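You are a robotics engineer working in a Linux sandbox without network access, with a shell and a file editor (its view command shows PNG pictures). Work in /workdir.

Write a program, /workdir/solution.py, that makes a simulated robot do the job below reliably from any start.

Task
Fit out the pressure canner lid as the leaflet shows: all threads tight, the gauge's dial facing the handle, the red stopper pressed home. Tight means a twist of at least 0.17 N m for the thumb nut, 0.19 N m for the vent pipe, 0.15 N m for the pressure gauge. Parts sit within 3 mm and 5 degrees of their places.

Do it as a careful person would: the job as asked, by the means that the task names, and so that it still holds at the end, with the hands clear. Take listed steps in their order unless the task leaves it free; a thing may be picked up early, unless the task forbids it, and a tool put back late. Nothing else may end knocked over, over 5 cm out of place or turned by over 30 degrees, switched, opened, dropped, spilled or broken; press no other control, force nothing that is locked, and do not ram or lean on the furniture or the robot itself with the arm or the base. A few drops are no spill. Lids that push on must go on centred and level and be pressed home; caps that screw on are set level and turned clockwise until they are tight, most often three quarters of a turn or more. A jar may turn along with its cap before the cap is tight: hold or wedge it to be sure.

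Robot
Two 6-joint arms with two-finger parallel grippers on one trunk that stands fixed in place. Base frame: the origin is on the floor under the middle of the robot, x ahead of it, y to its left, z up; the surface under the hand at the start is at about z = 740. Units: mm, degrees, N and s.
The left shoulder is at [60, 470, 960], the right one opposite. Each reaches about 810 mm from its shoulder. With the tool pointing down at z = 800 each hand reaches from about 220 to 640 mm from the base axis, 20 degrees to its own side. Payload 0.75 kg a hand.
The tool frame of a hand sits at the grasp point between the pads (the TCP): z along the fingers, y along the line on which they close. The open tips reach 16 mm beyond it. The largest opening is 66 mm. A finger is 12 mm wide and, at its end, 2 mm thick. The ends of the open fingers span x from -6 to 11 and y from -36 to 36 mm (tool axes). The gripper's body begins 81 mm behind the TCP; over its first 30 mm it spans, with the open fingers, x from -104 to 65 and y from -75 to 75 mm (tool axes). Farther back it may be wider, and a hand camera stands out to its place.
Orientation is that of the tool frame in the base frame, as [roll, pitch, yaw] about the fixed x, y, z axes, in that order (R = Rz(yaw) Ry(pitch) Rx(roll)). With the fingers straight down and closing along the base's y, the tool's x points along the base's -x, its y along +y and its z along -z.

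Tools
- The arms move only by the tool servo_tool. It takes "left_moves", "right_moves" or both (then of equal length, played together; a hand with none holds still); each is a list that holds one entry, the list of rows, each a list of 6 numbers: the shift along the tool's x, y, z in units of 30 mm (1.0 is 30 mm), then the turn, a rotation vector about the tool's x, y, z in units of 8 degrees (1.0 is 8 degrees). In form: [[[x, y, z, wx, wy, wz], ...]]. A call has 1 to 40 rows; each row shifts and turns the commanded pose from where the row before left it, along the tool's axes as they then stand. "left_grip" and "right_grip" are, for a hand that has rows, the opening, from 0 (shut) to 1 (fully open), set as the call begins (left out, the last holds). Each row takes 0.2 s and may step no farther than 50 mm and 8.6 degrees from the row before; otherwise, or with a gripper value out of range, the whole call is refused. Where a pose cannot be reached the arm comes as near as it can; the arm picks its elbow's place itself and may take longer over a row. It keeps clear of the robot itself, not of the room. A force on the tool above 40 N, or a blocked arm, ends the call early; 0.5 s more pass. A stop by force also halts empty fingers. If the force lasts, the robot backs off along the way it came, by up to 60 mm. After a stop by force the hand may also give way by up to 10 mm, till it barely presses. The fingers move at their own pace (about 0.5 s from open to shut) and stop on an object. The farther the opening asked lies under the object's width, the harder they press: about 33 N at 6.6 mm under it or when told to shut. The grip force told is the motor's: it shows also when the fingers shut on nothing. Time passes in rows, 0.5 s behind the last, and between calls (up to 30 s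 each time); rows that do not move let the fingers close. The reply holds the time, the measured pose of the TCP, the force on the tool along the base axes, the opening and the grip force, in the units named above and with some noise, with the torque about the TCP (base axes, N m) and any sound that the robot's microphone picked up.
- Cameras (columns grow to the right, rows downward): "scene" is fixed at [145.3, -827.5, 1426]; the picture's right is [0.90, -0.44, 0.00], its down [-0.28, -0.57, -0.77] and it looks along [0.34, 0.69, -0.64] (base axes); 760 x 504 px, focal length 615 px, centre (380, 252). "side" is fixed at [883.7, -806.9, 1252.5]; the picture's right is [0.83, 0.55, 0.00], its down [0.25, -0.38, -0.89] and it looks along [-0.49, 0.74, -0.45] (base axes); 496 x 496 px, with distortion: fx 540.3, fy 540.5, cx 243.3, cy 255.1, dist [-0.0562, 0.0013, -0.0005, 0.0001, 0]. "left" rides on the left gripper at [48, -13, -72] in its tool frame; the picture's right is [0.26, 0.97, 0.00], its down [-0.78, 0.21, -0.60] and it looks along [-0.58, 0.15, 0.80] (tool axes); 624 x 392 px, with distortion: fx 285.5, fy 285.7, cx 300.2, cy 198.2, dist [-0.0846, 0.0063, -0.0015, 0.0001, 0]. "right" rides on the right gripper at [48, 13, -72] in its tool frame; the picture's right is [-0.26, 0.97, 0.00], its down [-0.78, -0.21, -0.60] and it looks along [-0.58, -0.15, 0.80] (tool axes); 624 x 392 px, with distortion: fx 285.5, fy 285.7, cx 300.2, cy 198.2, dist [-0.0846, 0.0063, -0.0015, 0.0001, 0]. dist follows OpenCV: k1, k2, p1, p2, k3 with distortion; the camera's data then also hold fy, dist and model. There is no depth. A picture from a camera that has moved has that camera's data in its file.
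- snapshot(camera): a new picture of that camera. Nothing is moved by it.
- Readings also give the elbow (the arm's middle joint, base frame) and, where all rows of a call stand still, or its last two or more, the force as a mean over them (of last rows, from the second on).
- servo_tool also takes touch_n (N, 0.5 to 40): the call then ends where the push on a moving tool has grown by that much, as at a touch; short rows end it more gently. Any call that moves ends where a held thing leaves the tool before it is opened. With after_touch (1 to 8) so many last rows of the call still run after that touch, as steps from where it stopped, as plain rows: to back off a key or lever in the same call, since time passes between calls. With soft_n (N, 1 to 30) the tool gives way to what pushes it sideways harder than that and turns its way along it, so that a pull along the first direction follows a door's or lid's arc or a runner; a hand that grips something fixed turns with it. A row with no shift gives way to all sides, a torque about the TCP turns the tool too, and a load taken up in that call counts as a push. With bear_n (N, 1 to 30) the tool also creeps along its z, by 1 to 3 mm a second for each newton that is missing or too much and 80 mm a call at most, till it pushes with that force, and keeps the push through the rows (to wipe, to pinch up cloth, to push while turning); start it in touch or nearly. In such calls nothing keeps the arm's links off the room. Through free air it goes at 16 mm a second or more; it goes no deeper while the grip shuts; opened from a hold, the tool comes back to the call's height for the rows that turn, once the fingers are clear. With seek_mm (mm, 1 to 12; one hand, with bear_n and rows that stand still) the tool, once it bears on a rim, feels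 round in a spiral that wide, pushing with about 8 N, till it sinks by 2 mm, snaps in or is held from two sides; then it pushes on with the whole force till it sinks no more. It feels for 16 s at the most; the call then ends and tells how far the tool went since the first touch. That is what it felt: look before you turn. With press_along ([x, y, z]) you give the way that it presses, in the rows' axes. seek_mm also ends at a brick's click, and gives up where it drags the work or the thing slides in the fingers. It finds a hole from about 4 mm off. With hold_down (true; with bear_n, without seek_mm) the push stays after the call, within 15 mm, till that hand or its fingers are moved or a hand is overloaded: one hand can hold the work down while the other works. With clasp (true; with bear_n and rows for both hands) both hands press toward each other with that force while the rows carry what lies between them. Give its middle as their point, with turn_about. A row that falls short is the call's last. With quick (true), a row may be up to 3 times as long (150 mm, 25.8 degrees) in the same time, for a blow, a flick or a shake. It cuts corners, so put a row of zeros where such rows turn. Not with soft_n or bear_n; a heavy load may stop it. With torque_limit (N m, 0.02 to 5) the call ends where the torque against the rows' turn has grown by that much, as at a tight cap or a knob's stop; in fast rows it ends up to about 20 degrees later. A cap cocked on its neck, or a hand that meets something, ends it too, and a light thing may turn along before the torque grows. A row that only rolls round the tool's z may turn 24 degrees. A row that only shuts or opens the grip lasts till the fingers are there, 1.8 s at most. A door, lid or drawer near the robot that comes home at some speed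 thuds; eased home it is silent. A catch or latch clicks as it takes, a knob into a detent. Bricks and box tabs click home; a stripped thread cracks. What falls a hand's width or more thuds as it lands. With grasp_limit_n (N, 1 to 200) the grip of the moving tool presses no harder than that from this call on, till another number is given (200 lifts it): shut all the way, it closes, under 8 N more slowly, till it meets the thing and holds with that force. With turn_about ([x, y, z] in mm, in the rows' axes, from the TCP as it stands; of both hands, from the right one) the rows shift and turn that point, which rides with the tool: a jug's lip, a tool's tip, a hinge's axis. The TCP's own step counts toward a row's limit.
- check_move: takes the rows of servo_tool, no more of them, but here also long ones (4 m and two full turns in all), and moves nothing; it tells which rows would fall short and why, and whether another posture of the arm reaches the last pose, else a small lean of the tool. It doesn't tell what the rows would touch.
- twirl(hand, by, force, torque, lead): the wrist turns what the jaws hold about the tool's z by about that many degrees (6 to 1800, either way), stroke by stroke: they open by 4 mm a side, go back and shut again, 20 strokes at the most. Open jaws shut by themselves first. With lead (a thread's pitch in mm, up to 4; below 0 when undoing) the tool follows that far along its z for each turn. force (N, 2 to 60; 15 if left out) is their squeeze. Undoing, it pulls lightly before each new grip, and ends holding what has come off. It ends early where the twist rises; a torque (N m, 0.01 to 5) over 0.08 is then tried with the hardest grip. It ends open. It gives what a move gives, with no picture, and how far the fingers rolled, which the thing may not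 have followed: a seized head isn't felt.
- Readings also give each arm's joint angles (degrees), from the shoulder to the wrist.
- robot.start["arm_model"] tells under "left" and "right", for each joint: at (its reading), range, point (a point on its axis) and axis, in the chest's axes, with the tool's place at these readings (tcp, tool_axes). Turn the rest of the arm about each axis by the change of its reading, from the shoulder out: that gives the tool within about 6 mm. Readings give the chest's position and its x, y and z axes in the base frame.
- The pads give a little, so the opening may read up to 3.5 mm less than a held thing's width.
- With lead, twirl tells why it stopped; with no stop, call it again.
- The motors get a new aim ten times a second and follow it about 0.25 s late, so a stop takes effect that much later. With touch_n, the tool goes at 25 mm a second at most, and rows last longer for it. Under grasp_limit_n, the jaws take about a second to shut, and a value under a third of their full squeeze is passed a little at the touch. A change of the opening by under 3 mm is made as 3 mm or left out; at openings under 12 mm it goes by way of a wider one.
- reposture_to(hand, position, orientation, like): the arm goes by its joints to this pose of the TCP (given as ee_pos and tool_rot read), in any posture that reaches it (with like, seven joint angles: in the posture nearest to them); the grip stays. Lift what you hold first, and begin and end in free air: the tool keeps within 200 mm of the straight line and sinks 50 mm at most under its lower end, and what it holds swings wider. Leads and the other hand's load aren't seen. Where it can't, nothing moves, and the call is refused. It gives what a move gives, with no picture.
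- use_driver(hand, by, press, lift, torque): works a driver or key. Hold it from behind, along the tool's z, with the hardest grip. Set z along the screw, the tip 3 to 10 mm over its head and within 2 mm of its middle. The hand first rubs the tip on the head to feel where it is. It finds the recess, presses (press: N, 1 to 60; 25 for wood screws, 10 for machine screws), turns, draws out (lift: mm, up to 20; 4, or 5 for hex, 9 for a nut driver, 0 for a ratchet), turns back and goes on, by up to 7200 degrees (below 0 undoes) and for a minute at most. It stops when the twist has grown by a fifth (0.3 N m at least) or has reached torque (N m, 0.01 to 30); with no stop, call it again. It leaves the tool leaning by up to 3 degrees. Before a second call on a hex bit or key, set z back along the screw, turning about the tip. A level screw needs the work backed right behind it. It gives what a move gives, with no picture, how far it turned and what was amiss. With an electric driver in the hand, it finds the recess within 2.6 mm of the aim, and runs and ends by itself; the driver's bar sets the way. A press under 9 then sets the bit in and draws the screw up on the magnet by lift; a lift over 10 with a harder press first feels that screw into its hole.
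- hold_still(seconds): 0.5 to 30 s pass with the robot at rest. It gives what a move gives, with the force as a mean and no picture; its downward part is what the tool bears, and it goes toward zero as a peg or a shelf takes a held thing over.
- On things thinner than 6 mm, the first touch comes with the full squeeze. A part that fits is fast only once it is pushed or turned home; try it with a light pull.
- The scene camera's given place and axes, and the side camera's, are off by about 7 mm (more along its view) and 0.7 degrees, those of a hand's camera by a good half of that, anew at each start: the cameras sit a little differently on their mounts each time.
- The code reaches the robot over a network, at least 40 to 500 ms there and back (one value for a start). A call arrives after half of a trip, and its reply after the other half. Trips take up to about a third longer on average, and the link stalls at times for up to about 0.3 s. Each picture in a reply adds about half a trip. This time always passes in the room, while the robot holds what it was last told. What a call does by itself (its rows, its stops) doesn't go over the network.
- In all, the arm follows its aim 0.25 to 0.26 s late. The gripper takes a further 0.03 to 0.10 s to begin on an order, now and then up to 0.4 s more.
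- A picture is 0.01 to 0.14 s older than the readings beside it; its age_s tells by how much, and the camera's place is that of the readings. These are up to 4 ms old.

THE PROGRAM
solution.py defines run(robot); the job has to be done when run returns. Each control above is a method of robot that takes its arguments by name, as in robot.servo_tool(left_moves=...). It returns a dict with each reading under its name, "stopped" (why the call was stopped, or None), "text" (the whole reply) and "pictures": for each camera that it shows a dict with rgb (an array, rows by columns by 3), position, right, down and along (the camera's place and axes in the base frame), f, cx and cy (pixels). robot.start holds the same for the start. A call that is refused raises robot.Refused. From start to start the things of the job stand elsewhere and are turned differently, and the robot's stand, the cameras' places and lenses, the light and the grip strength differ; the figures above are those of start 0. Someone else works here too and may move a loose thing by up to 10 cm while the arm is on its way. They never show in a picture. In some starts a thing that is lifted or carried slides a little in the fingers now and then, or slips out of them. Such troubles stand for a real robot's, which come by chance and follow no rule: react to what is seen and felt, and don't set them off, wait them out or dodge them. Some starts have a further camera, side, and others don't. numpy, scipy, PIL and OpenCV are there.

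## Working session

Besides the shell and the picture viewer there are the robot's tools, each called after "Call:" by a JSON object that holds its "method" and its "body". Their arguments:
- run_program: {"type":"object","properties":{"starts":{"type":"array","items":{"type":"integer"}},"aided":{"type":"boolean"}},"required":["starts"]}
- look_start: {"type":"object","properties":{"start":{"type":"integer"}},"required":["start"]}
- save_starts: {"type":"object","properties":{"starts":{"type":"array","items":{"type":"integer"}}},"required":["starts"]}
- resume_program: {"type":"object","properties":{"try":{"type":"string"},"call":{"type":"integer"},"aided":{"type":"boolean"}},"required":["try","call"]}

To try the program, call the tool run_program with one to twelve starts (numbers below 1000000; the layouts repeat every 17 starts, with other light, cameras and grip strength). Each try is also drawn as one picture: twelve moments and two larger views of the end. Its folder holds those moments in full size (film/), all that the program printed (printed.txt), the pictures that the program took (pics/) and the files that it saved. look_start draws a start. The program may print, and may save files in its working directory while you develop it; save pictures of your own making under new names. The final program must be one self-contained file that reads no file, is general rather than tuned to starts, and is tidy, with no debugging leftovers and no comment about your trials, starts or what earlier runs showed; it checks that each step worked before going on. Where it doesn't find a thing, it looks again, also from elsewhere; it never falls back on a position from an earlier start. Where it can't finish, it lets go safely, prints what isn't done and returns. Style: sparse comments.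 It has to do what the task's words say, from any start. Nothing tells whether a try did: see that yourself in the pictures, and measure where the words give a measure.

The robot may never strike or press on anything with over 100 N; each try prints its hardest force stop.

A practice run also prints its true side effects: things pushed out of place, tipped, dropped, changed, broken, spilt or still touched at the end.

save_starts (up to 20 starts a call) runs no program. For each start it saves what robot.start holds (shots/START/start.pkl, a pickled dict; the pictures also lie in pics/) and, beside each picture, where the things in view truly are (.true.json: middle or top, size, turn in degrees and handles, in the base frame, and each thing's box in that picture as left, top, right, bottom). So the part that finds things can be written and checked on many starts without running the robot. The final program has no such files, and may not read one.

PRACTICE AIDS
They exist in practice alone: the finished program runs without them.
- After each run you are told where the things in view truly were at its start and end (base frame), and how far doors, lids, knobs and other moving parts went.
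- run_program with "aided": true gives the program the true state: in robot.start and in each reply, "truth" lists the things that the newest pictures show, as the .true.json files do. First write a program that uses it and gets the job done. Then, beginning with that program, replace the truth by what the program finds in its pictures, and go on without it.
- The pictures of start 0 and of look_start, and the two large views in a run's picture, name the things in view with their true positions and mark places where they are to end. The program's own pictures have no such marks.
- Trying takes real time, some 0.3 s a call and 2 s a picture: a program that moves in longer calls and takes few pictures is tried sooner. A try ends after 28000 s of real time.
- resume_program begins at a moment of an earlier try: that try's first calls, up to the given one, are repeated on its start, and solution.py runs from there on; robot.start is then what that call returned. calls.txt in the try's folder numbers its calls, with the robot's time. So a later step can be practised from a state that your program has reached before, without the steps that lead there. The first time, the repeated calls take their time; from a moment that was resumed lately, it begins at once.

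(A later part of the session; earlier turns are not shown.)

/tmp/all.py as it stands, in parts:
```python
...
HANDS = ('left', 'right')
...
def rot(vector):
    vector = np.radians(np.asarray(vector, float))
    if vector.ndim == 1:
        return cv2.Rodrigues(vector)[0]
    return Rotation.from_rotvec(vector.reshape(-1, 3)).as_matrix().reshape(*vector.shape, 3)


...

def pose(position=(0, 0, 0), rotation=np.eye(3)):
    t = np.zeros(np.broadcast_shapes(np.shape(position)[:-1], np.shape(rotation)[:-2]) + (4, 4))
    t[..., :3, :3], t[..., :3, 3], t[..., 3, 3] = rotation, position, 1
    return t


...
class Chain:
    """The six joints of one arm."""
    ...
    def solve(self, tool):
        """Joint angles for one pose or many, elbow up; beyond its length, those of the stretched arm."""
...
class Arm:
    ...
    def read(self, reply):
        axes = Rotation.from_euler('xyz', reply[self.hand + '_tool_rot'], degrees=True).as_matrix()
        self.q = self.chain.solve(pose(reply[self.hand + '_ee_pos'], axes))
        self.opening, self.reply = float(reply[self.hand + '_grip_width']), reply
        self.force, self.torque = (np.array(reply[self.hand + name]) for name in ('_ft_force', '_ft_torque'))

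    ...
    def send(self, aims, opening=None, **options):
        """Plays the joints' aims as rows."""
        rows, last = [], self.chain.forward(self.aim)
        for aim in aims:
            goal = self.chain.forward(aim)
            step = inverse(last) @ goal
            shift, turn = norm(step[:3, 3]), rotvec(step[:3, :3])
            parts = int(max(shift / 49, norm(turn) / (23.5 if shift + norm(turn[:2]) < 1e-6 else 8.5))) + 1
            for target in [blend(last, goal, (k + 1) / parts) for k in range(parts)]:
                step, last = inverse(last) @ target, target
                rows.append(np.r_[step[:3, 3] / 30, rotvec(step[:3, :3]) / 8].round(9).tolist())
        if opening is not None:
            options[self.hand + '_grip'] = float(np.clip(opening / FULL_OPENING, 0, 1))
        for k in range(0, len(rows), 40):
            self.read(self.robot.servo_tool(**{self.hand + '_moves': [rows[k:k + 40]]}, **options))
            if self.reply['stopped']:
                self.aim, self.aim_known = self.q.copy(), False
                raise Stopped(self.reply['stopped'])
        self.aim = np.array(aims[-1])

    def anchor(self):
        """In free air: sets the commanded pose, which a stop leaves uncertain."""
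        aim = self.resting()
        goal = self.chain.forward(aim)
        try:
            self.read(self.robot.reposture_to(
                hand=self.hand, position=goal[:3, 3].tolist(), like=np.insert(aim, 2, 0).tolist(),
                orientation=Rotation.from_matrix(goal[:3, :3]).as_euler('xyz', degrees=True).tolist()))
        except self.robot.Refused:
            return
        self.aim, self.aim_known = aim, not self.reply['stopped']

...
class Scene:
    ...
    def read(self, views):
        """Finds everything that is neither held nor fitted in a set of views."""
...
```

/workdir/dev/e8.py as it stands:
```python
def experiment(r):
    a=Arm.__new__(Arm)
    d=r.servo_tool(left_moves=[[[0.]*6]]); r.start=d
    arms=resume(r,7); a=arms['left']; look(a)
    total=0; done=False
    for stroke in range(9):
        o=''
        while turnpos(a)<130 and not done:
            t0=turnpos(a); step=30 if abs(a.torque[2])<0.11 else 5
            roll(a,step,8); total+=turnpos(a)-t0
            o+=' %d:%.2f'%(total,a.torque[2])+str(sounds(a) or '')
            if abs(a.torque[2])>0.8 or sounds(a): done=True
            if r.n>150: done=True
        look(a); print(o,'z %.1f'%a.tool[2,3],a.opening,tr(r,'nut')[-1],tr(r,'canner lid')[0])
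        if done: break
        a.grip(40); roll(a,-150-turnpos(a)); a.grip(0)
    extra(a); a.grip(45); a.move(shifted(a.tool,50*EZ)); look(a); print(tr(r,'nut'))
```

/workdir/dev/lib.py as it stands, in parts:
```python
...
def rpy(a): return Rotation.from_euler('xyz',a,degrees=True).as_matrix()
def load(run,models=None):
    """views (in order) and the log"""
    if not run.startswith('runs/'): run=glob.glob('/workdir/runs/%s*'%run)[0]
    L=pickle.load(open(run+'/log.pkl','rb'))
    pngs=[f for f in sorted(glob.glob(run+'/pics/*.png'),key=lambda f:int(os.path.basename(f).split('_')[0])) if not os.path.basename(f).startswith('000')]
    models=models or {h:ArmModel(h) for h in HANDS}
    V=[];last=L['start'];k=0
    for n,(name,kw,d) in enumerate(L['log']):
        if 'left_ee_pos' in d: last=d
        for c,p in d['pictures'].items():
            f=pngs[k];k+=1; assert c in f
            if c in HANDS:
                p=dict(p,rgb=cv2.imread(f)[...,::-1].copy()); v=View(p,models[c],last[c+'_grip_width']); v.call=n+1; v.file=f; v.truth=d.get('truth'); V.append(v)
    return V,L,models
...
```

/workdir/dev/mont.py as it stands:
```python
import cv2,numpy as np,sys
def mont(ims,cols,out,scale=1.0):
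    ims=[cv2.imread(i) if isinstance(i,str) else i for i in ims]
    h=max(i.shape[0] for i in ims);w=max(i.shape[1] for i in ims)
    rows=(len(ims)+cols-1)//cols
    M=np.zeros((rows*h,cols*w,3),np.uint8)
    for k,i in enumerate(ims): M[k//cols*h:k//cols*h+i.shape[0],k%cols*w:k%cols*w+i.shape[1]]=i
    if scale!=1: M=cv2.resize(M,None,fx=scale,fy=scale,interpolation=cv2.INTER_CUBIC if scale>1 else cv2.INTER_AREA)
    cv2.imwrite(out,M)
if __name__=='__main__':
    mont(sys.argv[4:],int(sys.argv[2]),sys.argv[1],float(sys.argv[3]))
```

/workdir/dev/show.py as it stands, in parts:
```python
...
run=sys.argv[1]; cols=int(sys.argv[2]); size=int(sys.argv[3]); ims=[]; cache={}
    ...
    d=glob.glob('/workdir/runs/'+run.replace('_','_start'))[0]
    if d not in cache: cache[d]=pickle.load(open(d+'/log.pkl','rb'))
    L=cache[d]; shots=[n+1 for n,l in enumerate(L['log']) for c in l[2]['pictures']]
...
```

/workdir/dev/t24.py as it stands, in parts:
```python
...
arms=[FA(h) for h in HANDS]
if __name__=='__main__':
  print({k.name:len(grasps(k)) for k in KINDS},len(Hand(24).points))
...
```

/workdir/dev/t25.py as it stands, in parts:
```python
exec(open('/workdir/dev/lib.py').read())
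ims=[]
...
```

```bash
cd /workdir; cat > dev/n.sh <<'E'
#!/bin/bash
# n.sh run_start pattern [width]
f=/workdir/runs/${1/_/_start}/notes.txt
grep -E "${2:-.}" $f | grep -vE ' travel | == state' | sed -E 's/ [0-9]+s / /; s/(stroke [0-9.]+ [0-9.]+ [^ ]+ ).*(( [^ ]+){5})$/\1..\2/' | cut -c1-${3:-200}
E
chmod +x dev/n.sh; dev/n.sh 018_7 | sed -n '13,200p' | grep -v 'down' | head -50; echo; dev/n.sh 018_1 | sed -n '/STEP washer/,$p' | head -60;  dev/n.sh 018_1 'put down|VERIFY|insert|TIGHT|!!'; dev/n.sh 018_13 'VERIFY|insert|TIGHT|!!'; dev/n.sh 018_15 'VERIFY|insert|TIGHT|!!'
```

```text
#53 STEP handle
#57 locate handle 1.04 0.86 [-0.1 0.2 0.8] 4.90 4.94 1.51
#57 pick handle left 0.27 (0, 0, 27.5) lean 4.94 0.00
#59 last look 1.07 [0.3 -0.7 0.3] 0.19
#64 shut [0.5 -0.7 -0.0] 21.10 21
#66 hold handle 0.92 [1.0 0.1 21.0] [-0.0 0.1 -0.0] [-0.1 0.3 0.3] 21.10
#66 direct left 0.28 0.26
#69 hold handle 1.02 [1.0 0.1 21.2] [0.1 -0.0 0.2] [-0.2 -0.3 0.2] 21.10
#69 lid 0.64 0.75 [0.0 0.1 -0.5] 0.19 0.18
#77 insert handle 0 [0.2 0.3 3.6] [-0.2 0.7 0.3] [0.5 0.1 -2.8] [0.3 0.1 -6.4] [0.0 0.2 -12.4] [-9.8 12.9 0.5]
#89 lid 0.46 0.60 [0.4 0.1 1.0] 0.21 0.21
#89 VERIFY handle 1.13 [0.8 -0.3 36.9] 1.29 179.89 felt 36.30
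#89 STEP first thumb nut
#89 stage 109 40.65 40.65 [0.4 0.2] 0.01
#94 locate thumb nut 1.29 1.30 [0.2 -0.3 -0.1] 0.00 1.28 0.00
#94 pick thumb nut left 1.32 (0, 0, 8) lean 1.28 0.00
#96 last look 1.15 [1.2 0.9 -2.3] 0.02
#101 shut [-1.2 -0.2 -1.9] 23.40 24.40
#103 hold thumb nut 1.13 [1.9 0.5 11.1] [-0.8 0.5 -1.3] [0.2 -1.8 0.0] 23.40
#103 direct left 0.00 1.75
#106 hold thumb nut 0.96 [1.9 0.5 11.0] [-0.1 0.0 -0.0] [-0.2 -0.2 -0.0] 23.40
#106 lid 0.60 0.71 [-0.4 -0.1 -0.9] 0.06 0.06
#112 insert first thumb nut 0 [-0.1 0.3 2.4] [0.1 0.1 1.6] [0.9 -0.4 -1.3] [1.2 -0.5 -3.1] [0.4 1.5 -6.7] [1.7 -1.8 5.6]
#122 stroke 71.81 23.40 -61:0.10 .. 103:0.08 118:0.11 133:0.04 148:0.09 149:0.05
#126 lid 0.52 0.71 [-0.0 -0.4 -0.6] 0.10 0.06
#126 regrip 0.67 [-0.0 0.1 74.9] 179.37
#135 stroke 73.77 23.10 -106:0.04 .. -16:-0.01 28:0.02 73:0.04 118:0.00 149:0.02
#139 lid 0.57 0.73 [-0.4 0.3 0.2] 0.24 0.12
#139 regrip 0.70 [-0.0 0.0 73.8] -121.62
#152 stroke 72.59 23.40 -106:-0.01 .. 103:0.10 118:0.08 133:0.09 148:0.07 149:0.02
#156 lid 0.55 0.74 [-0.4 0.4 -0.2] 0.21 0.20
#156 regrip 0.73 [0.0 0.0 72.8] -62.02
#180 stroke 72.34 23.10 -135:0.11 .. 104:0.03 119:0.06 134:0.03 149:0.06 149:0.03
#184 lid 0.41 0.43 [-1.5 0.3 0.6] 0.65 0.32
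#184 lid 0.57 0.71 [-4.1 3.1 -0.1] 1.44 0.23
#184 regrip 0.72 [0.0 0.0 72.3] -2.01
#210 stroke 71.57 23.10 -136:0.02 .. 103:0.02 118:0.04 133:0.02 148:0.00 149:0.03
#214 lid 0.57 0.72 [-0.9 1.0 0.1] 0.97 0.14
#214 regrip 0.69 [-0.0 -0.0 69.9] 56.91
#219 stroke 68.61 23.40 -137:0.10 -123:0.29 -121:0.42
#228 lid 0.47 0.61 [0.8 -1.1 0.8] 1.06 0.19
#228 VERIFY first thumb nut 1.44 [-0.0 -0.1 71.6] 1.28 25.60 felt 68.60
#228 STEP second thumb nut
#228 stage 109 42.94 33.66 [-90.0 0.0] -0.00
#233 lid 0.54 0.73 [0.5 -0.1 0.5] 0.15 0.02
#233 TROUBLE the lid cannot be slid
#239 STEP second thumb nut
#239 stage 109 42.94 33.66 [-90.0 0.0] -0.00
#243 lid 0.52 0.58 [0.7 -0.4 -0.2] 0.37 0.07
#243 TROUBLE the lid cannot be slid

#524 STEP washer of the vent
#524 stage 97 29.18 29.18 [-7.8 -2.6] -0.58
#529 locate washer 1.69 1.70 [0.5 0.0 0.0] 0.00 1.01 0.00
#529 pick washer left 1.38 (0, 0, 3) lean 14.31 15.00
#531 last look 1.83 [0.2 0.5 0.4] 0.03
#538 shut [0.2 -5.0 -12.6] 0.00 25
#540 TROUBLE the fingers did not close on the washer
#546 STEP washer of the vent
#546 stage 97 29.16 29.16 [-7.8 -2.6] -0.58
#550 locate washer 1.74 1.74 [-0.3 0.1 -1.1] 1.01 0.50 0.00
#550 pick washer left 1.39 (0, 0, 3) lean 14.77 15.00
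#552 last look 1.85 [-0.1 -0.7 0.6] 0.04
#559 shut [1.5 5.8 -9.4] 0.00 25
#561 TROUBLE the fingers did not close on the washer
#567 STEP washer of the vent
#567 stage 97 29.17 29.17 [-7.8 -2.6] -0.58
#571 locate washer 1.65 1.65 [-0.0 0.3 -0.3] 0.51 1.87 0.00
#571 pick washer left 1.35 (0, 0, 3) lean 13.37 15.00
#573 last look 1.84 [0.2 0.3 0.3] 0.02
#578 shut [1.9 -1.9 -0.5] 23.10 25
#580 hold washer 1.36 [-0.5 0.2 15.6] [0.2 0.2 0.7] [0.1 -0.9 0.0] 23.10
#580 direct left 0.29 16.15
#583 hold washer 1.26 [-1.0 0.5 16.2] [-0.5 0.3 0.6] [0.1 1.3 0.0] 23.10
#583 lid 0.50 0.50 [-1.1 -0.8 -0.5] 0.32 0.11
#592 insert washer of the vent 0 [-2.5 -1.0 3.8] [-3.3 -0.4 0.7] [-3.1 -0.3 0.2] [-2.5 -0.9 -1.8] [-1.2 -2.3 -1.7] [-7.3 12.9 7.8]
#601 insert washer of the vent 1 [-1.6 0.4 3.9] [1.2 3.0 -0.2] [-0.1 1.4 -2.3] [0.4 1.7 -4.7] [0.7 1.3 -8.8] [-2.9 5.0 2.7]
#602   down 42.50 [0.6 1.3 42.0] [-5.4 11.8 2.4]
#608 lid 0.50 0.79 [1.6 1.4 -1.3] 0.63 0.42
#608 VERIFY washer of the vent 1.44 [-0.6 -0.4 42.3] 1.00 90.73 felt 43.00
#608 STEP washer of the gauge
#608 stage 97 28.67 28.67 [-7.4 -2.2] -0.76
#612 locate washer 1.70 1.69 [-0.0 0.0 -1.0] 0.00 0.89 0.00
#612 pick washer left 8.50 (0, 0, 3) lean 45.88 45.00
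#614 last look 1.17 [-0.6 1.2 0.8] 0.00
#621 shut [24.6 21.9 -22.1] 0.00 25
#623 TROUBLE the fingers did not close on the washer
#629 STEP washer of the gauge
#629 stage 97 29.01 29.01 [-7.4 -2.2] -0.76
#633 locate washer 1.73 1.73 [0.8 -0.9 -0.6] 0.89 1.41 0.00
#633 pick washer left 8.54 (0, 0, 3) lean 46.16 45.00
#635 last look 1.02 [-0.2 0.8 -0.3] 0.00
#642 shut [22.6 21.5 -20.0] 0.00 25
#644 TROUBLE the fingers did not close on the washer
#76 insert handle 0 [-0.3 0.5 2.9] [-1.4 0.7 0.1] [-0.8 1.1 -3.1] [-0.8 0.4 -6.7] [-1.1 -0.0 -8.7] [8.7 -12.7 -1.0]
#88 VERIFY handle 1.03 [0.9 -0.5 36.6] 1.18 179.68 felt 36.30
#102 put down thumb nut 0.87 [285.0 36.0 742.2] 0.00
#134 insert second thumb nut 0 [0.7 -0.8 3.1] [1.3 -0.2 -0.4] [-0.2 -1.1 -2.6] [-1.8 0.2 -5.8] [-1.7 0.2 -5.9] [0.8 1.7 10.2]
#299 VERIFY second thumb nut 1.42 [-0.0 0.2 69.2] 0.71 -7.90 felt 70.80
#311 put down thumb nut 1.84 [276.0 27.0 742.2] 0.00
#332 put down thumb nut 0.90 [447.0 -144.0 778.8] 0.00
#361 insert first thumb nut 0 [-1.1 -0.3 3.1] [0.7 1.3 0.7] [-1.4 0.0 -3.5] [-1.5 0.2 -3.9] [-1.4 0.3 -4.0] [-10.3 -11.5 5.6]
#524 VERIFY first thumb nut 1.50 [-0.3 0.2 69.3] 0.40 -1.37 felt 69.04
#592 insert washer of the vent 0 [-2.5 -1.0 3.8] [-3.3 -0.4 0.7] [-3.1 -0.3 0.2] [-2.5 -0.9 -1.8] [-1.2 -2.3 -1.7] [-7.3 12.9 7.8]
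#601 insert washer of the vent 1 [-1.6 0.4 3.9] [1.2 3.0 -0.2] [-0.1 1.4 -2.3] [0.4 1.7 -4.7] [0.7 1.3 -8.8] [-2.9 5.0 2.7]
#608 VERIFY washer of the vent 1.44 [-0.6 -0.4 42.3] 1.00 90.73 felt 43.00
#76 insert handle 0 [0.3 0.2 2.8] [-0.3 -0.1 -0.1] [-0.3 -0.4 -0.6] [-1.6 -0.1 -6.4] [-1.4 0.2 -9.7] [-7.5 7.5 0.8]
#89 VERIFY handle 1.18 [1.5 -0.1 36.5] 0.89 -0.21 felt 36.30
#109 insert first thumb nut 0 [0.4 0.0 4.7] [0.2 0.0 0.6] [0.1 0.6 -2.1] [0.8 -0.1 -3.4] [0.6 0.4 -4.4] [2.9 -2.1 12.2]
#297 VERIFY first thumb nut 1.49 [0.0 0.1 69.2] 1.02 -176.11 felt 68.42
#321 insert second thumb nut 0 [-3.4 3.3 -2.6] [-2.4 3.1 -3.5] [-2.3 3.2 -4.4] [-0.3 1.4 -7.1] [-0.1 1.5 -8.2] [-8.9 14.0 2.3]
#479 VERIFY second thumb nut 1.41 [-0.2 0.4 69.1] 0.66 -137.77 felt 70.63
#507 insert washer of the vent 0 [-1.6 3.1 0.6] [0.3 -0.5 1.6] [1.3 -2.1 -1.3] [1.7 -2.2 -2.1] [1.9 -2.3 -2.2] [1.0 -2.2 17.9]
#514 insert washer of the vent 1 [-1.4 0.6 3.4] [-0.2 -0.6 3.2] [-1.6 1.0 -2.0] [-0.8 0.2 -5.2] [-1.1 0.2 -8.5] [2.2 -4.1 4.0]
#521 VERIFY washer of the vent 1.50 [-0.6 -0.3 42.7] 0.14 -150.09 felt 43.81
#544 insert washer of the gauge 0 [-1.4 0.4 2.1] [0.6 -0.5 2.0] [-2.2 0.5 -4.8] [-1.7 1.0 -7.5] [-0.6 -0.5 -9.7] [-2.1 2.6 3.7]
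#551 VERIFY washer of the gauge 1.52 [-0.6 0.6 42.6] 0.28 -149.10 felt 43.00
#79 insert handle 0 [-0.5 1.0 2.8] [1.1 0.0 2.6] [-1.1 0.0 -1.2] [-1.1 -0.1 -1.2] [-1.0 -0.1 -1.3] [-2.2 0.5 14.6]
#88 insert handle 1 [1.3 1.4 3.3] [1.1 0.6 1.0] [1.4 0.4 0.9] [1.7 0.2 0.9] [2.6 -0.5 1.1] [-1.5 1.3 12.7]
#93 insert handle 2 [-1.5 0.4 4.2] [-1.9 0.6 2.6] [-1.9 0.2 -2.1] [-1.5 0.3 -5.1] [-1.7 0.1 -7.9] [-0.2 -1.2 3.9]
#104 VERIFY handle 1.16 [1.3 0.3 36.7] 1.30 -0.32 felt 37.42
#127 insert first thumb nut 0 [1.3 0.2 3.8] [-0.3 0.5 -0.9] [0.2 0.2 -1.1] [0.9 -0.6 -2.8] [1.1 -0.2 -3.0] [-1.2 1.7 11.1]
#299 VERIFY first thumb nut 1.49 [-0.2 0.4 69.3] 0.45 27.87 felt 70.57
```

```bash
cd /workdir; cat > dev/aims.py <<'E'
exec(open('/workdir/dev/lib.py').read())
def aims(run):
    L=pickle.load(open(glob.glob('/workdir/runs/'+run.replace('_','_start'))[0]+'/log.pkl','rb')); C={h:Chain(h) for h in HANDS}; cmd={}; out=[]
    for n,(name,k,d) in enumerate(L['log']):
        if name=='reposture_to': h=k['hand']; cmd[h]=pose(k['position'],rpy(k['orientation'])); rows=[]
        elif name=='servo_tool':
            h='left' if 'left_moves' in k else 'right'; rows=k[h+'_moves'][0]
            if h not in cmd: continue
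            for r in rows: cmd[h]=cmd[h]@pose(np.array(r[:3])*30,rot(np.array(r[3:])*8))
        else: continue
        T=pose(d[h+'_ee_pos'],rpy(d[h+'_tool_rot']))
        out.append(dict(n=n+1,h=h,rows=len(rows),aim=C[h].solve(cmd[h]),q=C[h].solve(T),cmd=cmd[h],T=T,d=d,F=np.array(d[h+'_ft_force']),w=d[h+'_grip_width']))
    return out
if __name__=='__main__':
    np.set_printoptions(precision=2,floatmode='fixed'); last={}
    for o in aims(sys.argv[1]):
        if int(sys.argv[2])<=o['n']<=int(sys.argv[3]):
            p=last.get(o['h'],o); f=lambda v,d=1:' '.join('%*.*f'%(4+d,d,x) for x in v)
            print(o['n'],o['h'][0],'%2d'%o['rows'],f(o['T'][:3,3]),'| q',f(o['q'],0),'| dq',f((o['q']-p['q']).clip(-9.9,9.9)[:5]),'| lag',f(o['aim']-o['q'],2),'| F',f(o['F'],0),' '.join(l for l in o['d']['text'].split('\n') if not l.startswith(('left_','right_','chest','clock','left joints','right joints')))[:150])
        last[o['h']]=o
E
python3 dev/aims.py 018_1 529 540; python3 dev/aims.py 018_1 612 623; python3 dev/aims.py 018_13 308 321; python3 dev/aims.py 018_1 580 592;  python3 dev/aims.py 018_7 210 222; python3 dev/show.py 018_7 3 420 210d 214d 226d 018_1 531 614 583
```

```text
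530 l 23 385.5 142.5 818.5 | q   41   39   80   11   72   21 | dq   3.1  -1.2   5.0  -4.6  -5.8 | lag   0.84   3.25   0.15  -2.49  -1.50   2.36 | F    3   -2    2 
532 l  5 381.9 143.8 802.3 | q   41   40   82   11   70   21 | dq   0.1   1.0   1.6   0.3  -2.6 | lag   0.75   3.52   0.02  -2.89  -1.81   2.58 | F    1    0    3 
533 l  2 384.9 142.6 802.3 | q   41   40   81   11   70   21 | dq   0.0   0.2  -0.6  -0.4  -0.1 | lag   0.64   3.46  -0.34  -2.67  -1.85   2.14 | F   -9    7    2 
534 l  2 384.0 143.8 799.8 | q   41   40   82   11   69   21 | dq  -0.0   0.0   0.5  -0.0  -0.5 | lag   0.65   3.58  -0.03  -2.77  -1.45   2.19 | F    3   -2    3 
535 l  7 380.5 144.6 787.6 | q   41   41   83   11   67   21 | dq   0.2   0.8   1.3   0.1  -2.1 | lag   0.64   3.81  -0.33  -2.84  -1.22   2.26 | F    1   -1    4 
536 l  2 380.2 144.9 788.1 | q   41   41   82   11   68   21 | dq  -0.0   0.2  -0.5  -0.0   0.8 | lag   0.59   3.59  -0.69  -2.81  -1.50   2.56 | F   -9    8    3 
537 l  2 381.5 144.3 786.4 | q   41   41   82   11   67   21 | dq   0.0   0.1   0.2  -0.1  -0.8 | lag   0.59   3.66  -0.35  -2.85  -1.23   2.27 | F    3   -2    3 
538 l  1 381.5 144.6 786.2 | q   41   41   83   11   67   22 | dq   0.0   0.0   0.0  -0.1  -0.0 | lag   0.59   3.66  -0.38  -2.77  -1.21   2.15 | F   -2    2    2 
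539 l  1 381.1 144.2 786.2 | q   41   41   82   11   67   21 | dq   0.0   0.0  -0.0   0.1   0.1 | lag   0.58   3.63  -0.35  -2.91  -1.27   2.18 | F    1   -1    3 
540 l  3 390.9 142.7 827.3 | q   40   38   79   11   73   22 | dq  -0.7  -3.1  -3.1  -0.3   5.7 | lag   0.80   1.92  -0.87  -3.09  -0.98   2.42 | F    0   -1   -7 
613 l 21 341.0 204.4 816.1 | q   60   18  135  -94   34  -32 | dq   9.9  -9.9   9.9  -9.9  -9.9 | lag   1.17  10.73  -0.74  -1.31   2.14   2.18 | F    3   -6   -4 left hand out of reach, approached as far as the arm can: row 20 (row 20: the arm would meet the robot's body; short by 40.0 mm and 6.0 degrees)
615 l  7 355.0 200.5 810.5 | q   58   21  133  -98   34  -29 | dq  -1.8   2.3  -1.8  -4.1  -0.4 | lag   0.79  11.44  -1.54  -0.82   2.69   1.06 | F   -2    4    3 
616 l  3 356.8 201.1 810.5 | q   58   21  132  -97   34  -31 | dq  -0.2   0.1  -0.5   1.4   0.1 | lag   0.96  11.48  -1.28  -1.46   2.85   1.74 | F   -3    6    4 
617 l  3 357.1 200.7 810.2 | q   58   21  132  -97   34  -30 | dq   0.0   0.1  -0.0  -0.3   0.1 | lag   1.10  11.49  -1.30  -0.92   2.95   1.50 | F   -1    3    4 
618 l 13 366.0 199.5 799.3 | q   57   24  131 -100   34  -28 | dq  -1.3   2.7  -1.5  -2.9  -0.4 | lag   0.82  10.97  -1.09  -1.10   3.13   1.34 | F   -3    6    4 
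619 l  3 363.0 204.8 797.4 | q   57   23  132 -100   34  -28 | dq  -0.0  -0.2   0.9   0.2   0.1 | lag   0.89  11.16  -0.77  -0.51   3.02   0.83 | F    2   -2    4 
620 l  3 364.6 203.0 798.3 | q   57   23  131  -99   34  -29 | dq   0.0   0.1  -0.6   0.8   0.2 | lag   0.85  11.17  -1.38  -1.13   3.03   1.17 | F   -3    6    4 
621 l  1 364.2 202.0 798.3 | q   57   23  131  -98   34  -29 | dq   0.1   0.0  -0.1   0.3  -0.1 | lag   0.73  11.15  -1.25  -1.45   3.09   1.33 | F   -3    4    5 
622 l  1 364.2 201.9 798.8 | q   57   24  131  -98   34  -29 | dq   0.2   0.0  -0.0   0.0   0.4 | lag   0.56  11.11  -1.23  -1.48   2.70   1.26 | F   -2    5    4 
623 l  5 341.7 204.3 826.6 | q   61   17  134  -91   35  -34 | dq   3.4  -6.8   3.5   7.0   1.3 | lag   1.40  12.08  -0.27  -0.99   2.74   1.89 | F    2   -1    2 left hand out of reach, approached as far as the arm can: row 5 (row 5: the arm would meet the robot's body; short by 6.0 mm and 1.0 degrees)
308 l  8 300.1 241.6 818.7 | q   42   11  127    3   38  -50 | dq  -0.1  -8.7  -0.8   0.2   5.1 | lag   0.18  -0.59  -1.51   0.21   0.17   0.50 | F   -0   -1   -7 
310 l 23 395.1   7.2 865.8 | q   53   53   42    3   85  111 | dq   9.9   9.9  -9.9   0.3   9.9 | lag   0.11   1.51  -4.64   0.14   1.69   0.56 | F   -7    9    0 
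311 l  2 398.1   7.3 861.6 | q   53   53   43    3   84  111 | dq  -0.2   0.2   0.3  -0.0  -1.0 | lag  -0.03   1.81  -4.55   0.06   2.06   0.64 | F    2   -2    3 
313 l  4 397.3   6.6 842.7 | q   53   55   43    3   83  111 | dq   0.2   1.7   0.4  -0.4  -1.4 | lag   0.20   1.52  -4.54  -0.04   1.64   0.64 | F  -12   17   -1 
314 l  2 397.7   6.0 842.8 | q   53   55   43    3   83  111 | dq  -0.0  -0.0   0.0   0.0  -0.2 | lag   0.21   1.76  -4.59  -0.24   1.98   0.31 | F    2   -2    2 
315 l  2 397.6   6.1 842.3 | q   53   55   43    3   83  111 | dq   0.1   0.1  -0.1  -0.3   0.1 | lag   0.11   1.80  -4.63   0.04   2.13   0.68 | F    0   -0    2 
316 l  2 396.5   7.4 839.3 | q   53   55   43    3   83  111 | dq  -0.0   0.2   0.3   0.1   0.1 | lag  -0.17   1.74  -5.03   0.13   2.25   0.26 | F  -12   16   -0 
317 l  2 396.3   7.7 839.3 | q   53   55   43    3   83  111 | dq  -0.0   0.1  -0.2   0.1   0.3 | lag   0.03   1.70  -4.96  -0.12   2.14   0.24 | F  -12   15   -1 
318 l  3 397.2   7.5 838.4 | q   53   55   43    3   83  112 | dq   0.0   0.0   0.1  -0.3  -0.4 | lag  -0.03   1.80  -4.96   0.16   2.27   0.19 | F   -6    9    1 
319 l  3 397.4   7.5 837.5 | q   53   56   43    3   83  111 | dq  -0.0   0.5  -0.8   0.0   0.6 | lag  -0.17   1.42  -3.88   0.22   1.24   0.05 | F   -4    4    4 
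320 l  2 399.3   6.0 834.8 | q   53   56   43    3   82  111 | dq  -0.1   0.0   0.5   0.0  -1.2 | lag   0.07   1.53  -4.09   0.20   1.55   0.21 | F    0    0    2 
321 l  1 399.4   6.1 833.7 | q   53   56   43    2   82  111 | dq   0.0   0.1   0.0  -0.1  -0.1 | lag   0.19   1.57  -3.86   0.32   1.45   0.18 | F   -9   14    2 
581 l 18 323.6 -57.7 847.7 | q   59   47   59   16   63  126 | dq   9.9   9.9  -9.9   6.8  -6.9 | lag   0.82   4.43  -1.27  -2.11  -1.07   1.32 | F   -9   14    1 
582 l  3 323.3 -57.0 839.5 | q   59   48   59   16   62  125 | dq   0.0   0.7   0.2   0.0  -0.5 | lag   0.42   4.48  -1.42  -1.75  -1.09   1.09 | F   -9   14    0 
584 l  5 324.0 -57.5 820.8 | q   59   50   58   14   62  127 | dq   0.5   2.3  -1.1  -1.9  -0.5 | lag   0.64   4.49  -1.29  -2.09  -1.05   1.19 | F   -7   15    2 
585 l  2 320.8 -59.1 819.2 | q   59   50   58   16   62  126 | dq  -0.0   0.4  -0.3   1.2   0.3 | lag   0.42   4.32  -1.02  -1.86  -1.18   1.10 | F   -9   13    1 
586 l  2 321.0 -59.5 819.2 | q   59   50   58   16   62  126 | dq  -0.0   0.0  -0.0   0.0  -0.1 | lag   0.42   4.34  -0.58  -1.85  -1.47   1.02 | F   -2    3    3 
587 l  2 321.0 -59.5 819.0 | q   59   51   58   16   62  126 | dq   0.0   0.0   0.0   0.0  -0.0 | lag   0.42   4.32  -0.60  -1.86  -1.44   0.89 | F   -1    2    3 
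588 l  2 320.8 -59.2 817.9 | q   59   51   58   16   62  125 | dq  -0.0   0.1  -0.1   0.0   0.1 | lag   0.42   4.19  -0.54  -1.86  -1.24   0.89 | F   -1    2    2 
589 l  2 320.0 -58.5 814.8 | q   59   51   59   16   62  125 | dq   0.0  -0.1   0.8   0.1  -0.8 | lag   0.40   4.47  -0.68  -1.96  -1.03   1.05 | F   -3    3    3 
590 l  3 320.2 -58.4 814.3 | q   59   51   58   16   62  125 | dq  -0.0   0.1  -0.2  -0.1   0.2 | lag   0.41   4.61  -1.33  -1.85  -1.30   1.10 | F   -4    7    2 
591 l  4 320.9 -58.9 812.3 | q   59   51   59   16   61  125 | dq  -0.1   0.1   0.3   0.2  -0.7 | lag   0.47   4.81  -1.51  -2.00  -1.26   1.16 | F   -5    9    3 
592 l  4 322.1 -60.1 812.3 | q   59   51   59   16   60  125 | dq   0.0  -0.1   0.1  -0.2  -0.7 | lag   0.43   5.14  -1.52  -2.41  -0.99   1.48 | F   -7   13    8 
210 l  1 401.3  79.4 827.1 | q   49   41   72   -1   67 -150 | dq  -0.0  -0.0   0.0   0.0  -0.0 | lag  -0.04  -1.04  -0.56  -0.34   0.41  -0.47 | F    1   -3   -1 
211 l  1 401.4  79.3 827.0 | q   49   41   72   -1   66 -150 | dq   0.0  -0.0   0.1  -0.1  -0.1 | lag   0.04  -1.00  -0.49  -0.06   0.04  -0.07 | F    9  -11    1 
212 l  1 400.6  79.9 825.4 | q   49   41   73   -1   66 -150 | dq   0.0  -0.1   0.6   0.0  -0.6 | lag   0.03  -0.85  -1.10  -0.10   0.65   0.03 | F    8   -9   -1 
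213 l 40 400.9  79.6 833.8 | q   49   41   72   -1   68  151 | dq   0.0  -0.4  -1.0  -0.1   1.7 | lag   0.04  -1.74  -0.89  -0.05   0.15   0.37 | F   -2    1   -4 
215 l  2 399.8  81.2 825.3 | q   49   41   73   -1   66  152 | dq   0.0   0.4   1.1  -0.2  -1.4 | lag   0.01  -0.05  -0.38  -0.10  -0.08  -0.18 | F    1   -1    5 
216 l  1 400.3  82.2 824.2 | q   49   41   73   -1   66  152 | dq  -0.1  -0.0   0.3  -0.1  -0.3 | lag   0.09  -0.03  -0.65   0.00   0.22  -0.05 | F    2   -2    6 
217 l  2 400.9  82.5 824.3 | q   49   41   73   -1   66  138 | dq  -0.1   0.0  -0.1   0.0   0.0 | lag   0.18  -0.05  -0.59  -0.04   0.18  -1.04 | F   -2    3    4 
218 l  2 401.5  82.4 824.1 | q   49   41   73   -1   66  124 | dq  -0.0   0.0   0.0  -0.0  -0.2 | lag   0.22  -0.07  -0.60  -0.03   0.34  -2.11 | F   -5    6    2 
219 l  1 401.8  82.7 824.0 | q   49   41   73   -1   66  121 | dq  -0.1   0.0  -0.0   0.1   0.0 | lag   0.28  -0.10  -0.56  -0.09   0.30  -2.61 | F    0   -1    5 
220 l  1 401.8  82.7 824.0 | q   49   41   73   -1   66  122 | dq   0.0   0.0  -0.0  -0.0   0.0 | lag   0.06  -1.00  -0.49  -0.12  -0.05  -0.57 | F    7   -9    3 
221 l  1 402.2  83.2 824.0 | q   49   41   73   -1   66  122 | dq  -0.0  -0.0   0.1  -0.2  -0.1 | lag   0.08  -0.95  -0.57   0.03   0.02  -0.52 | F    0   -1   -1 
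222 l  6 401.1  84.0 865.1 | q   49   38   71   -1   71  122 | dq   0.0  -3.4  -2.2   0.0   5.7 | lag   0.02  -1.90  -1.47  -0.14   0.69  -0.29 | F    2   -1   -6 
```

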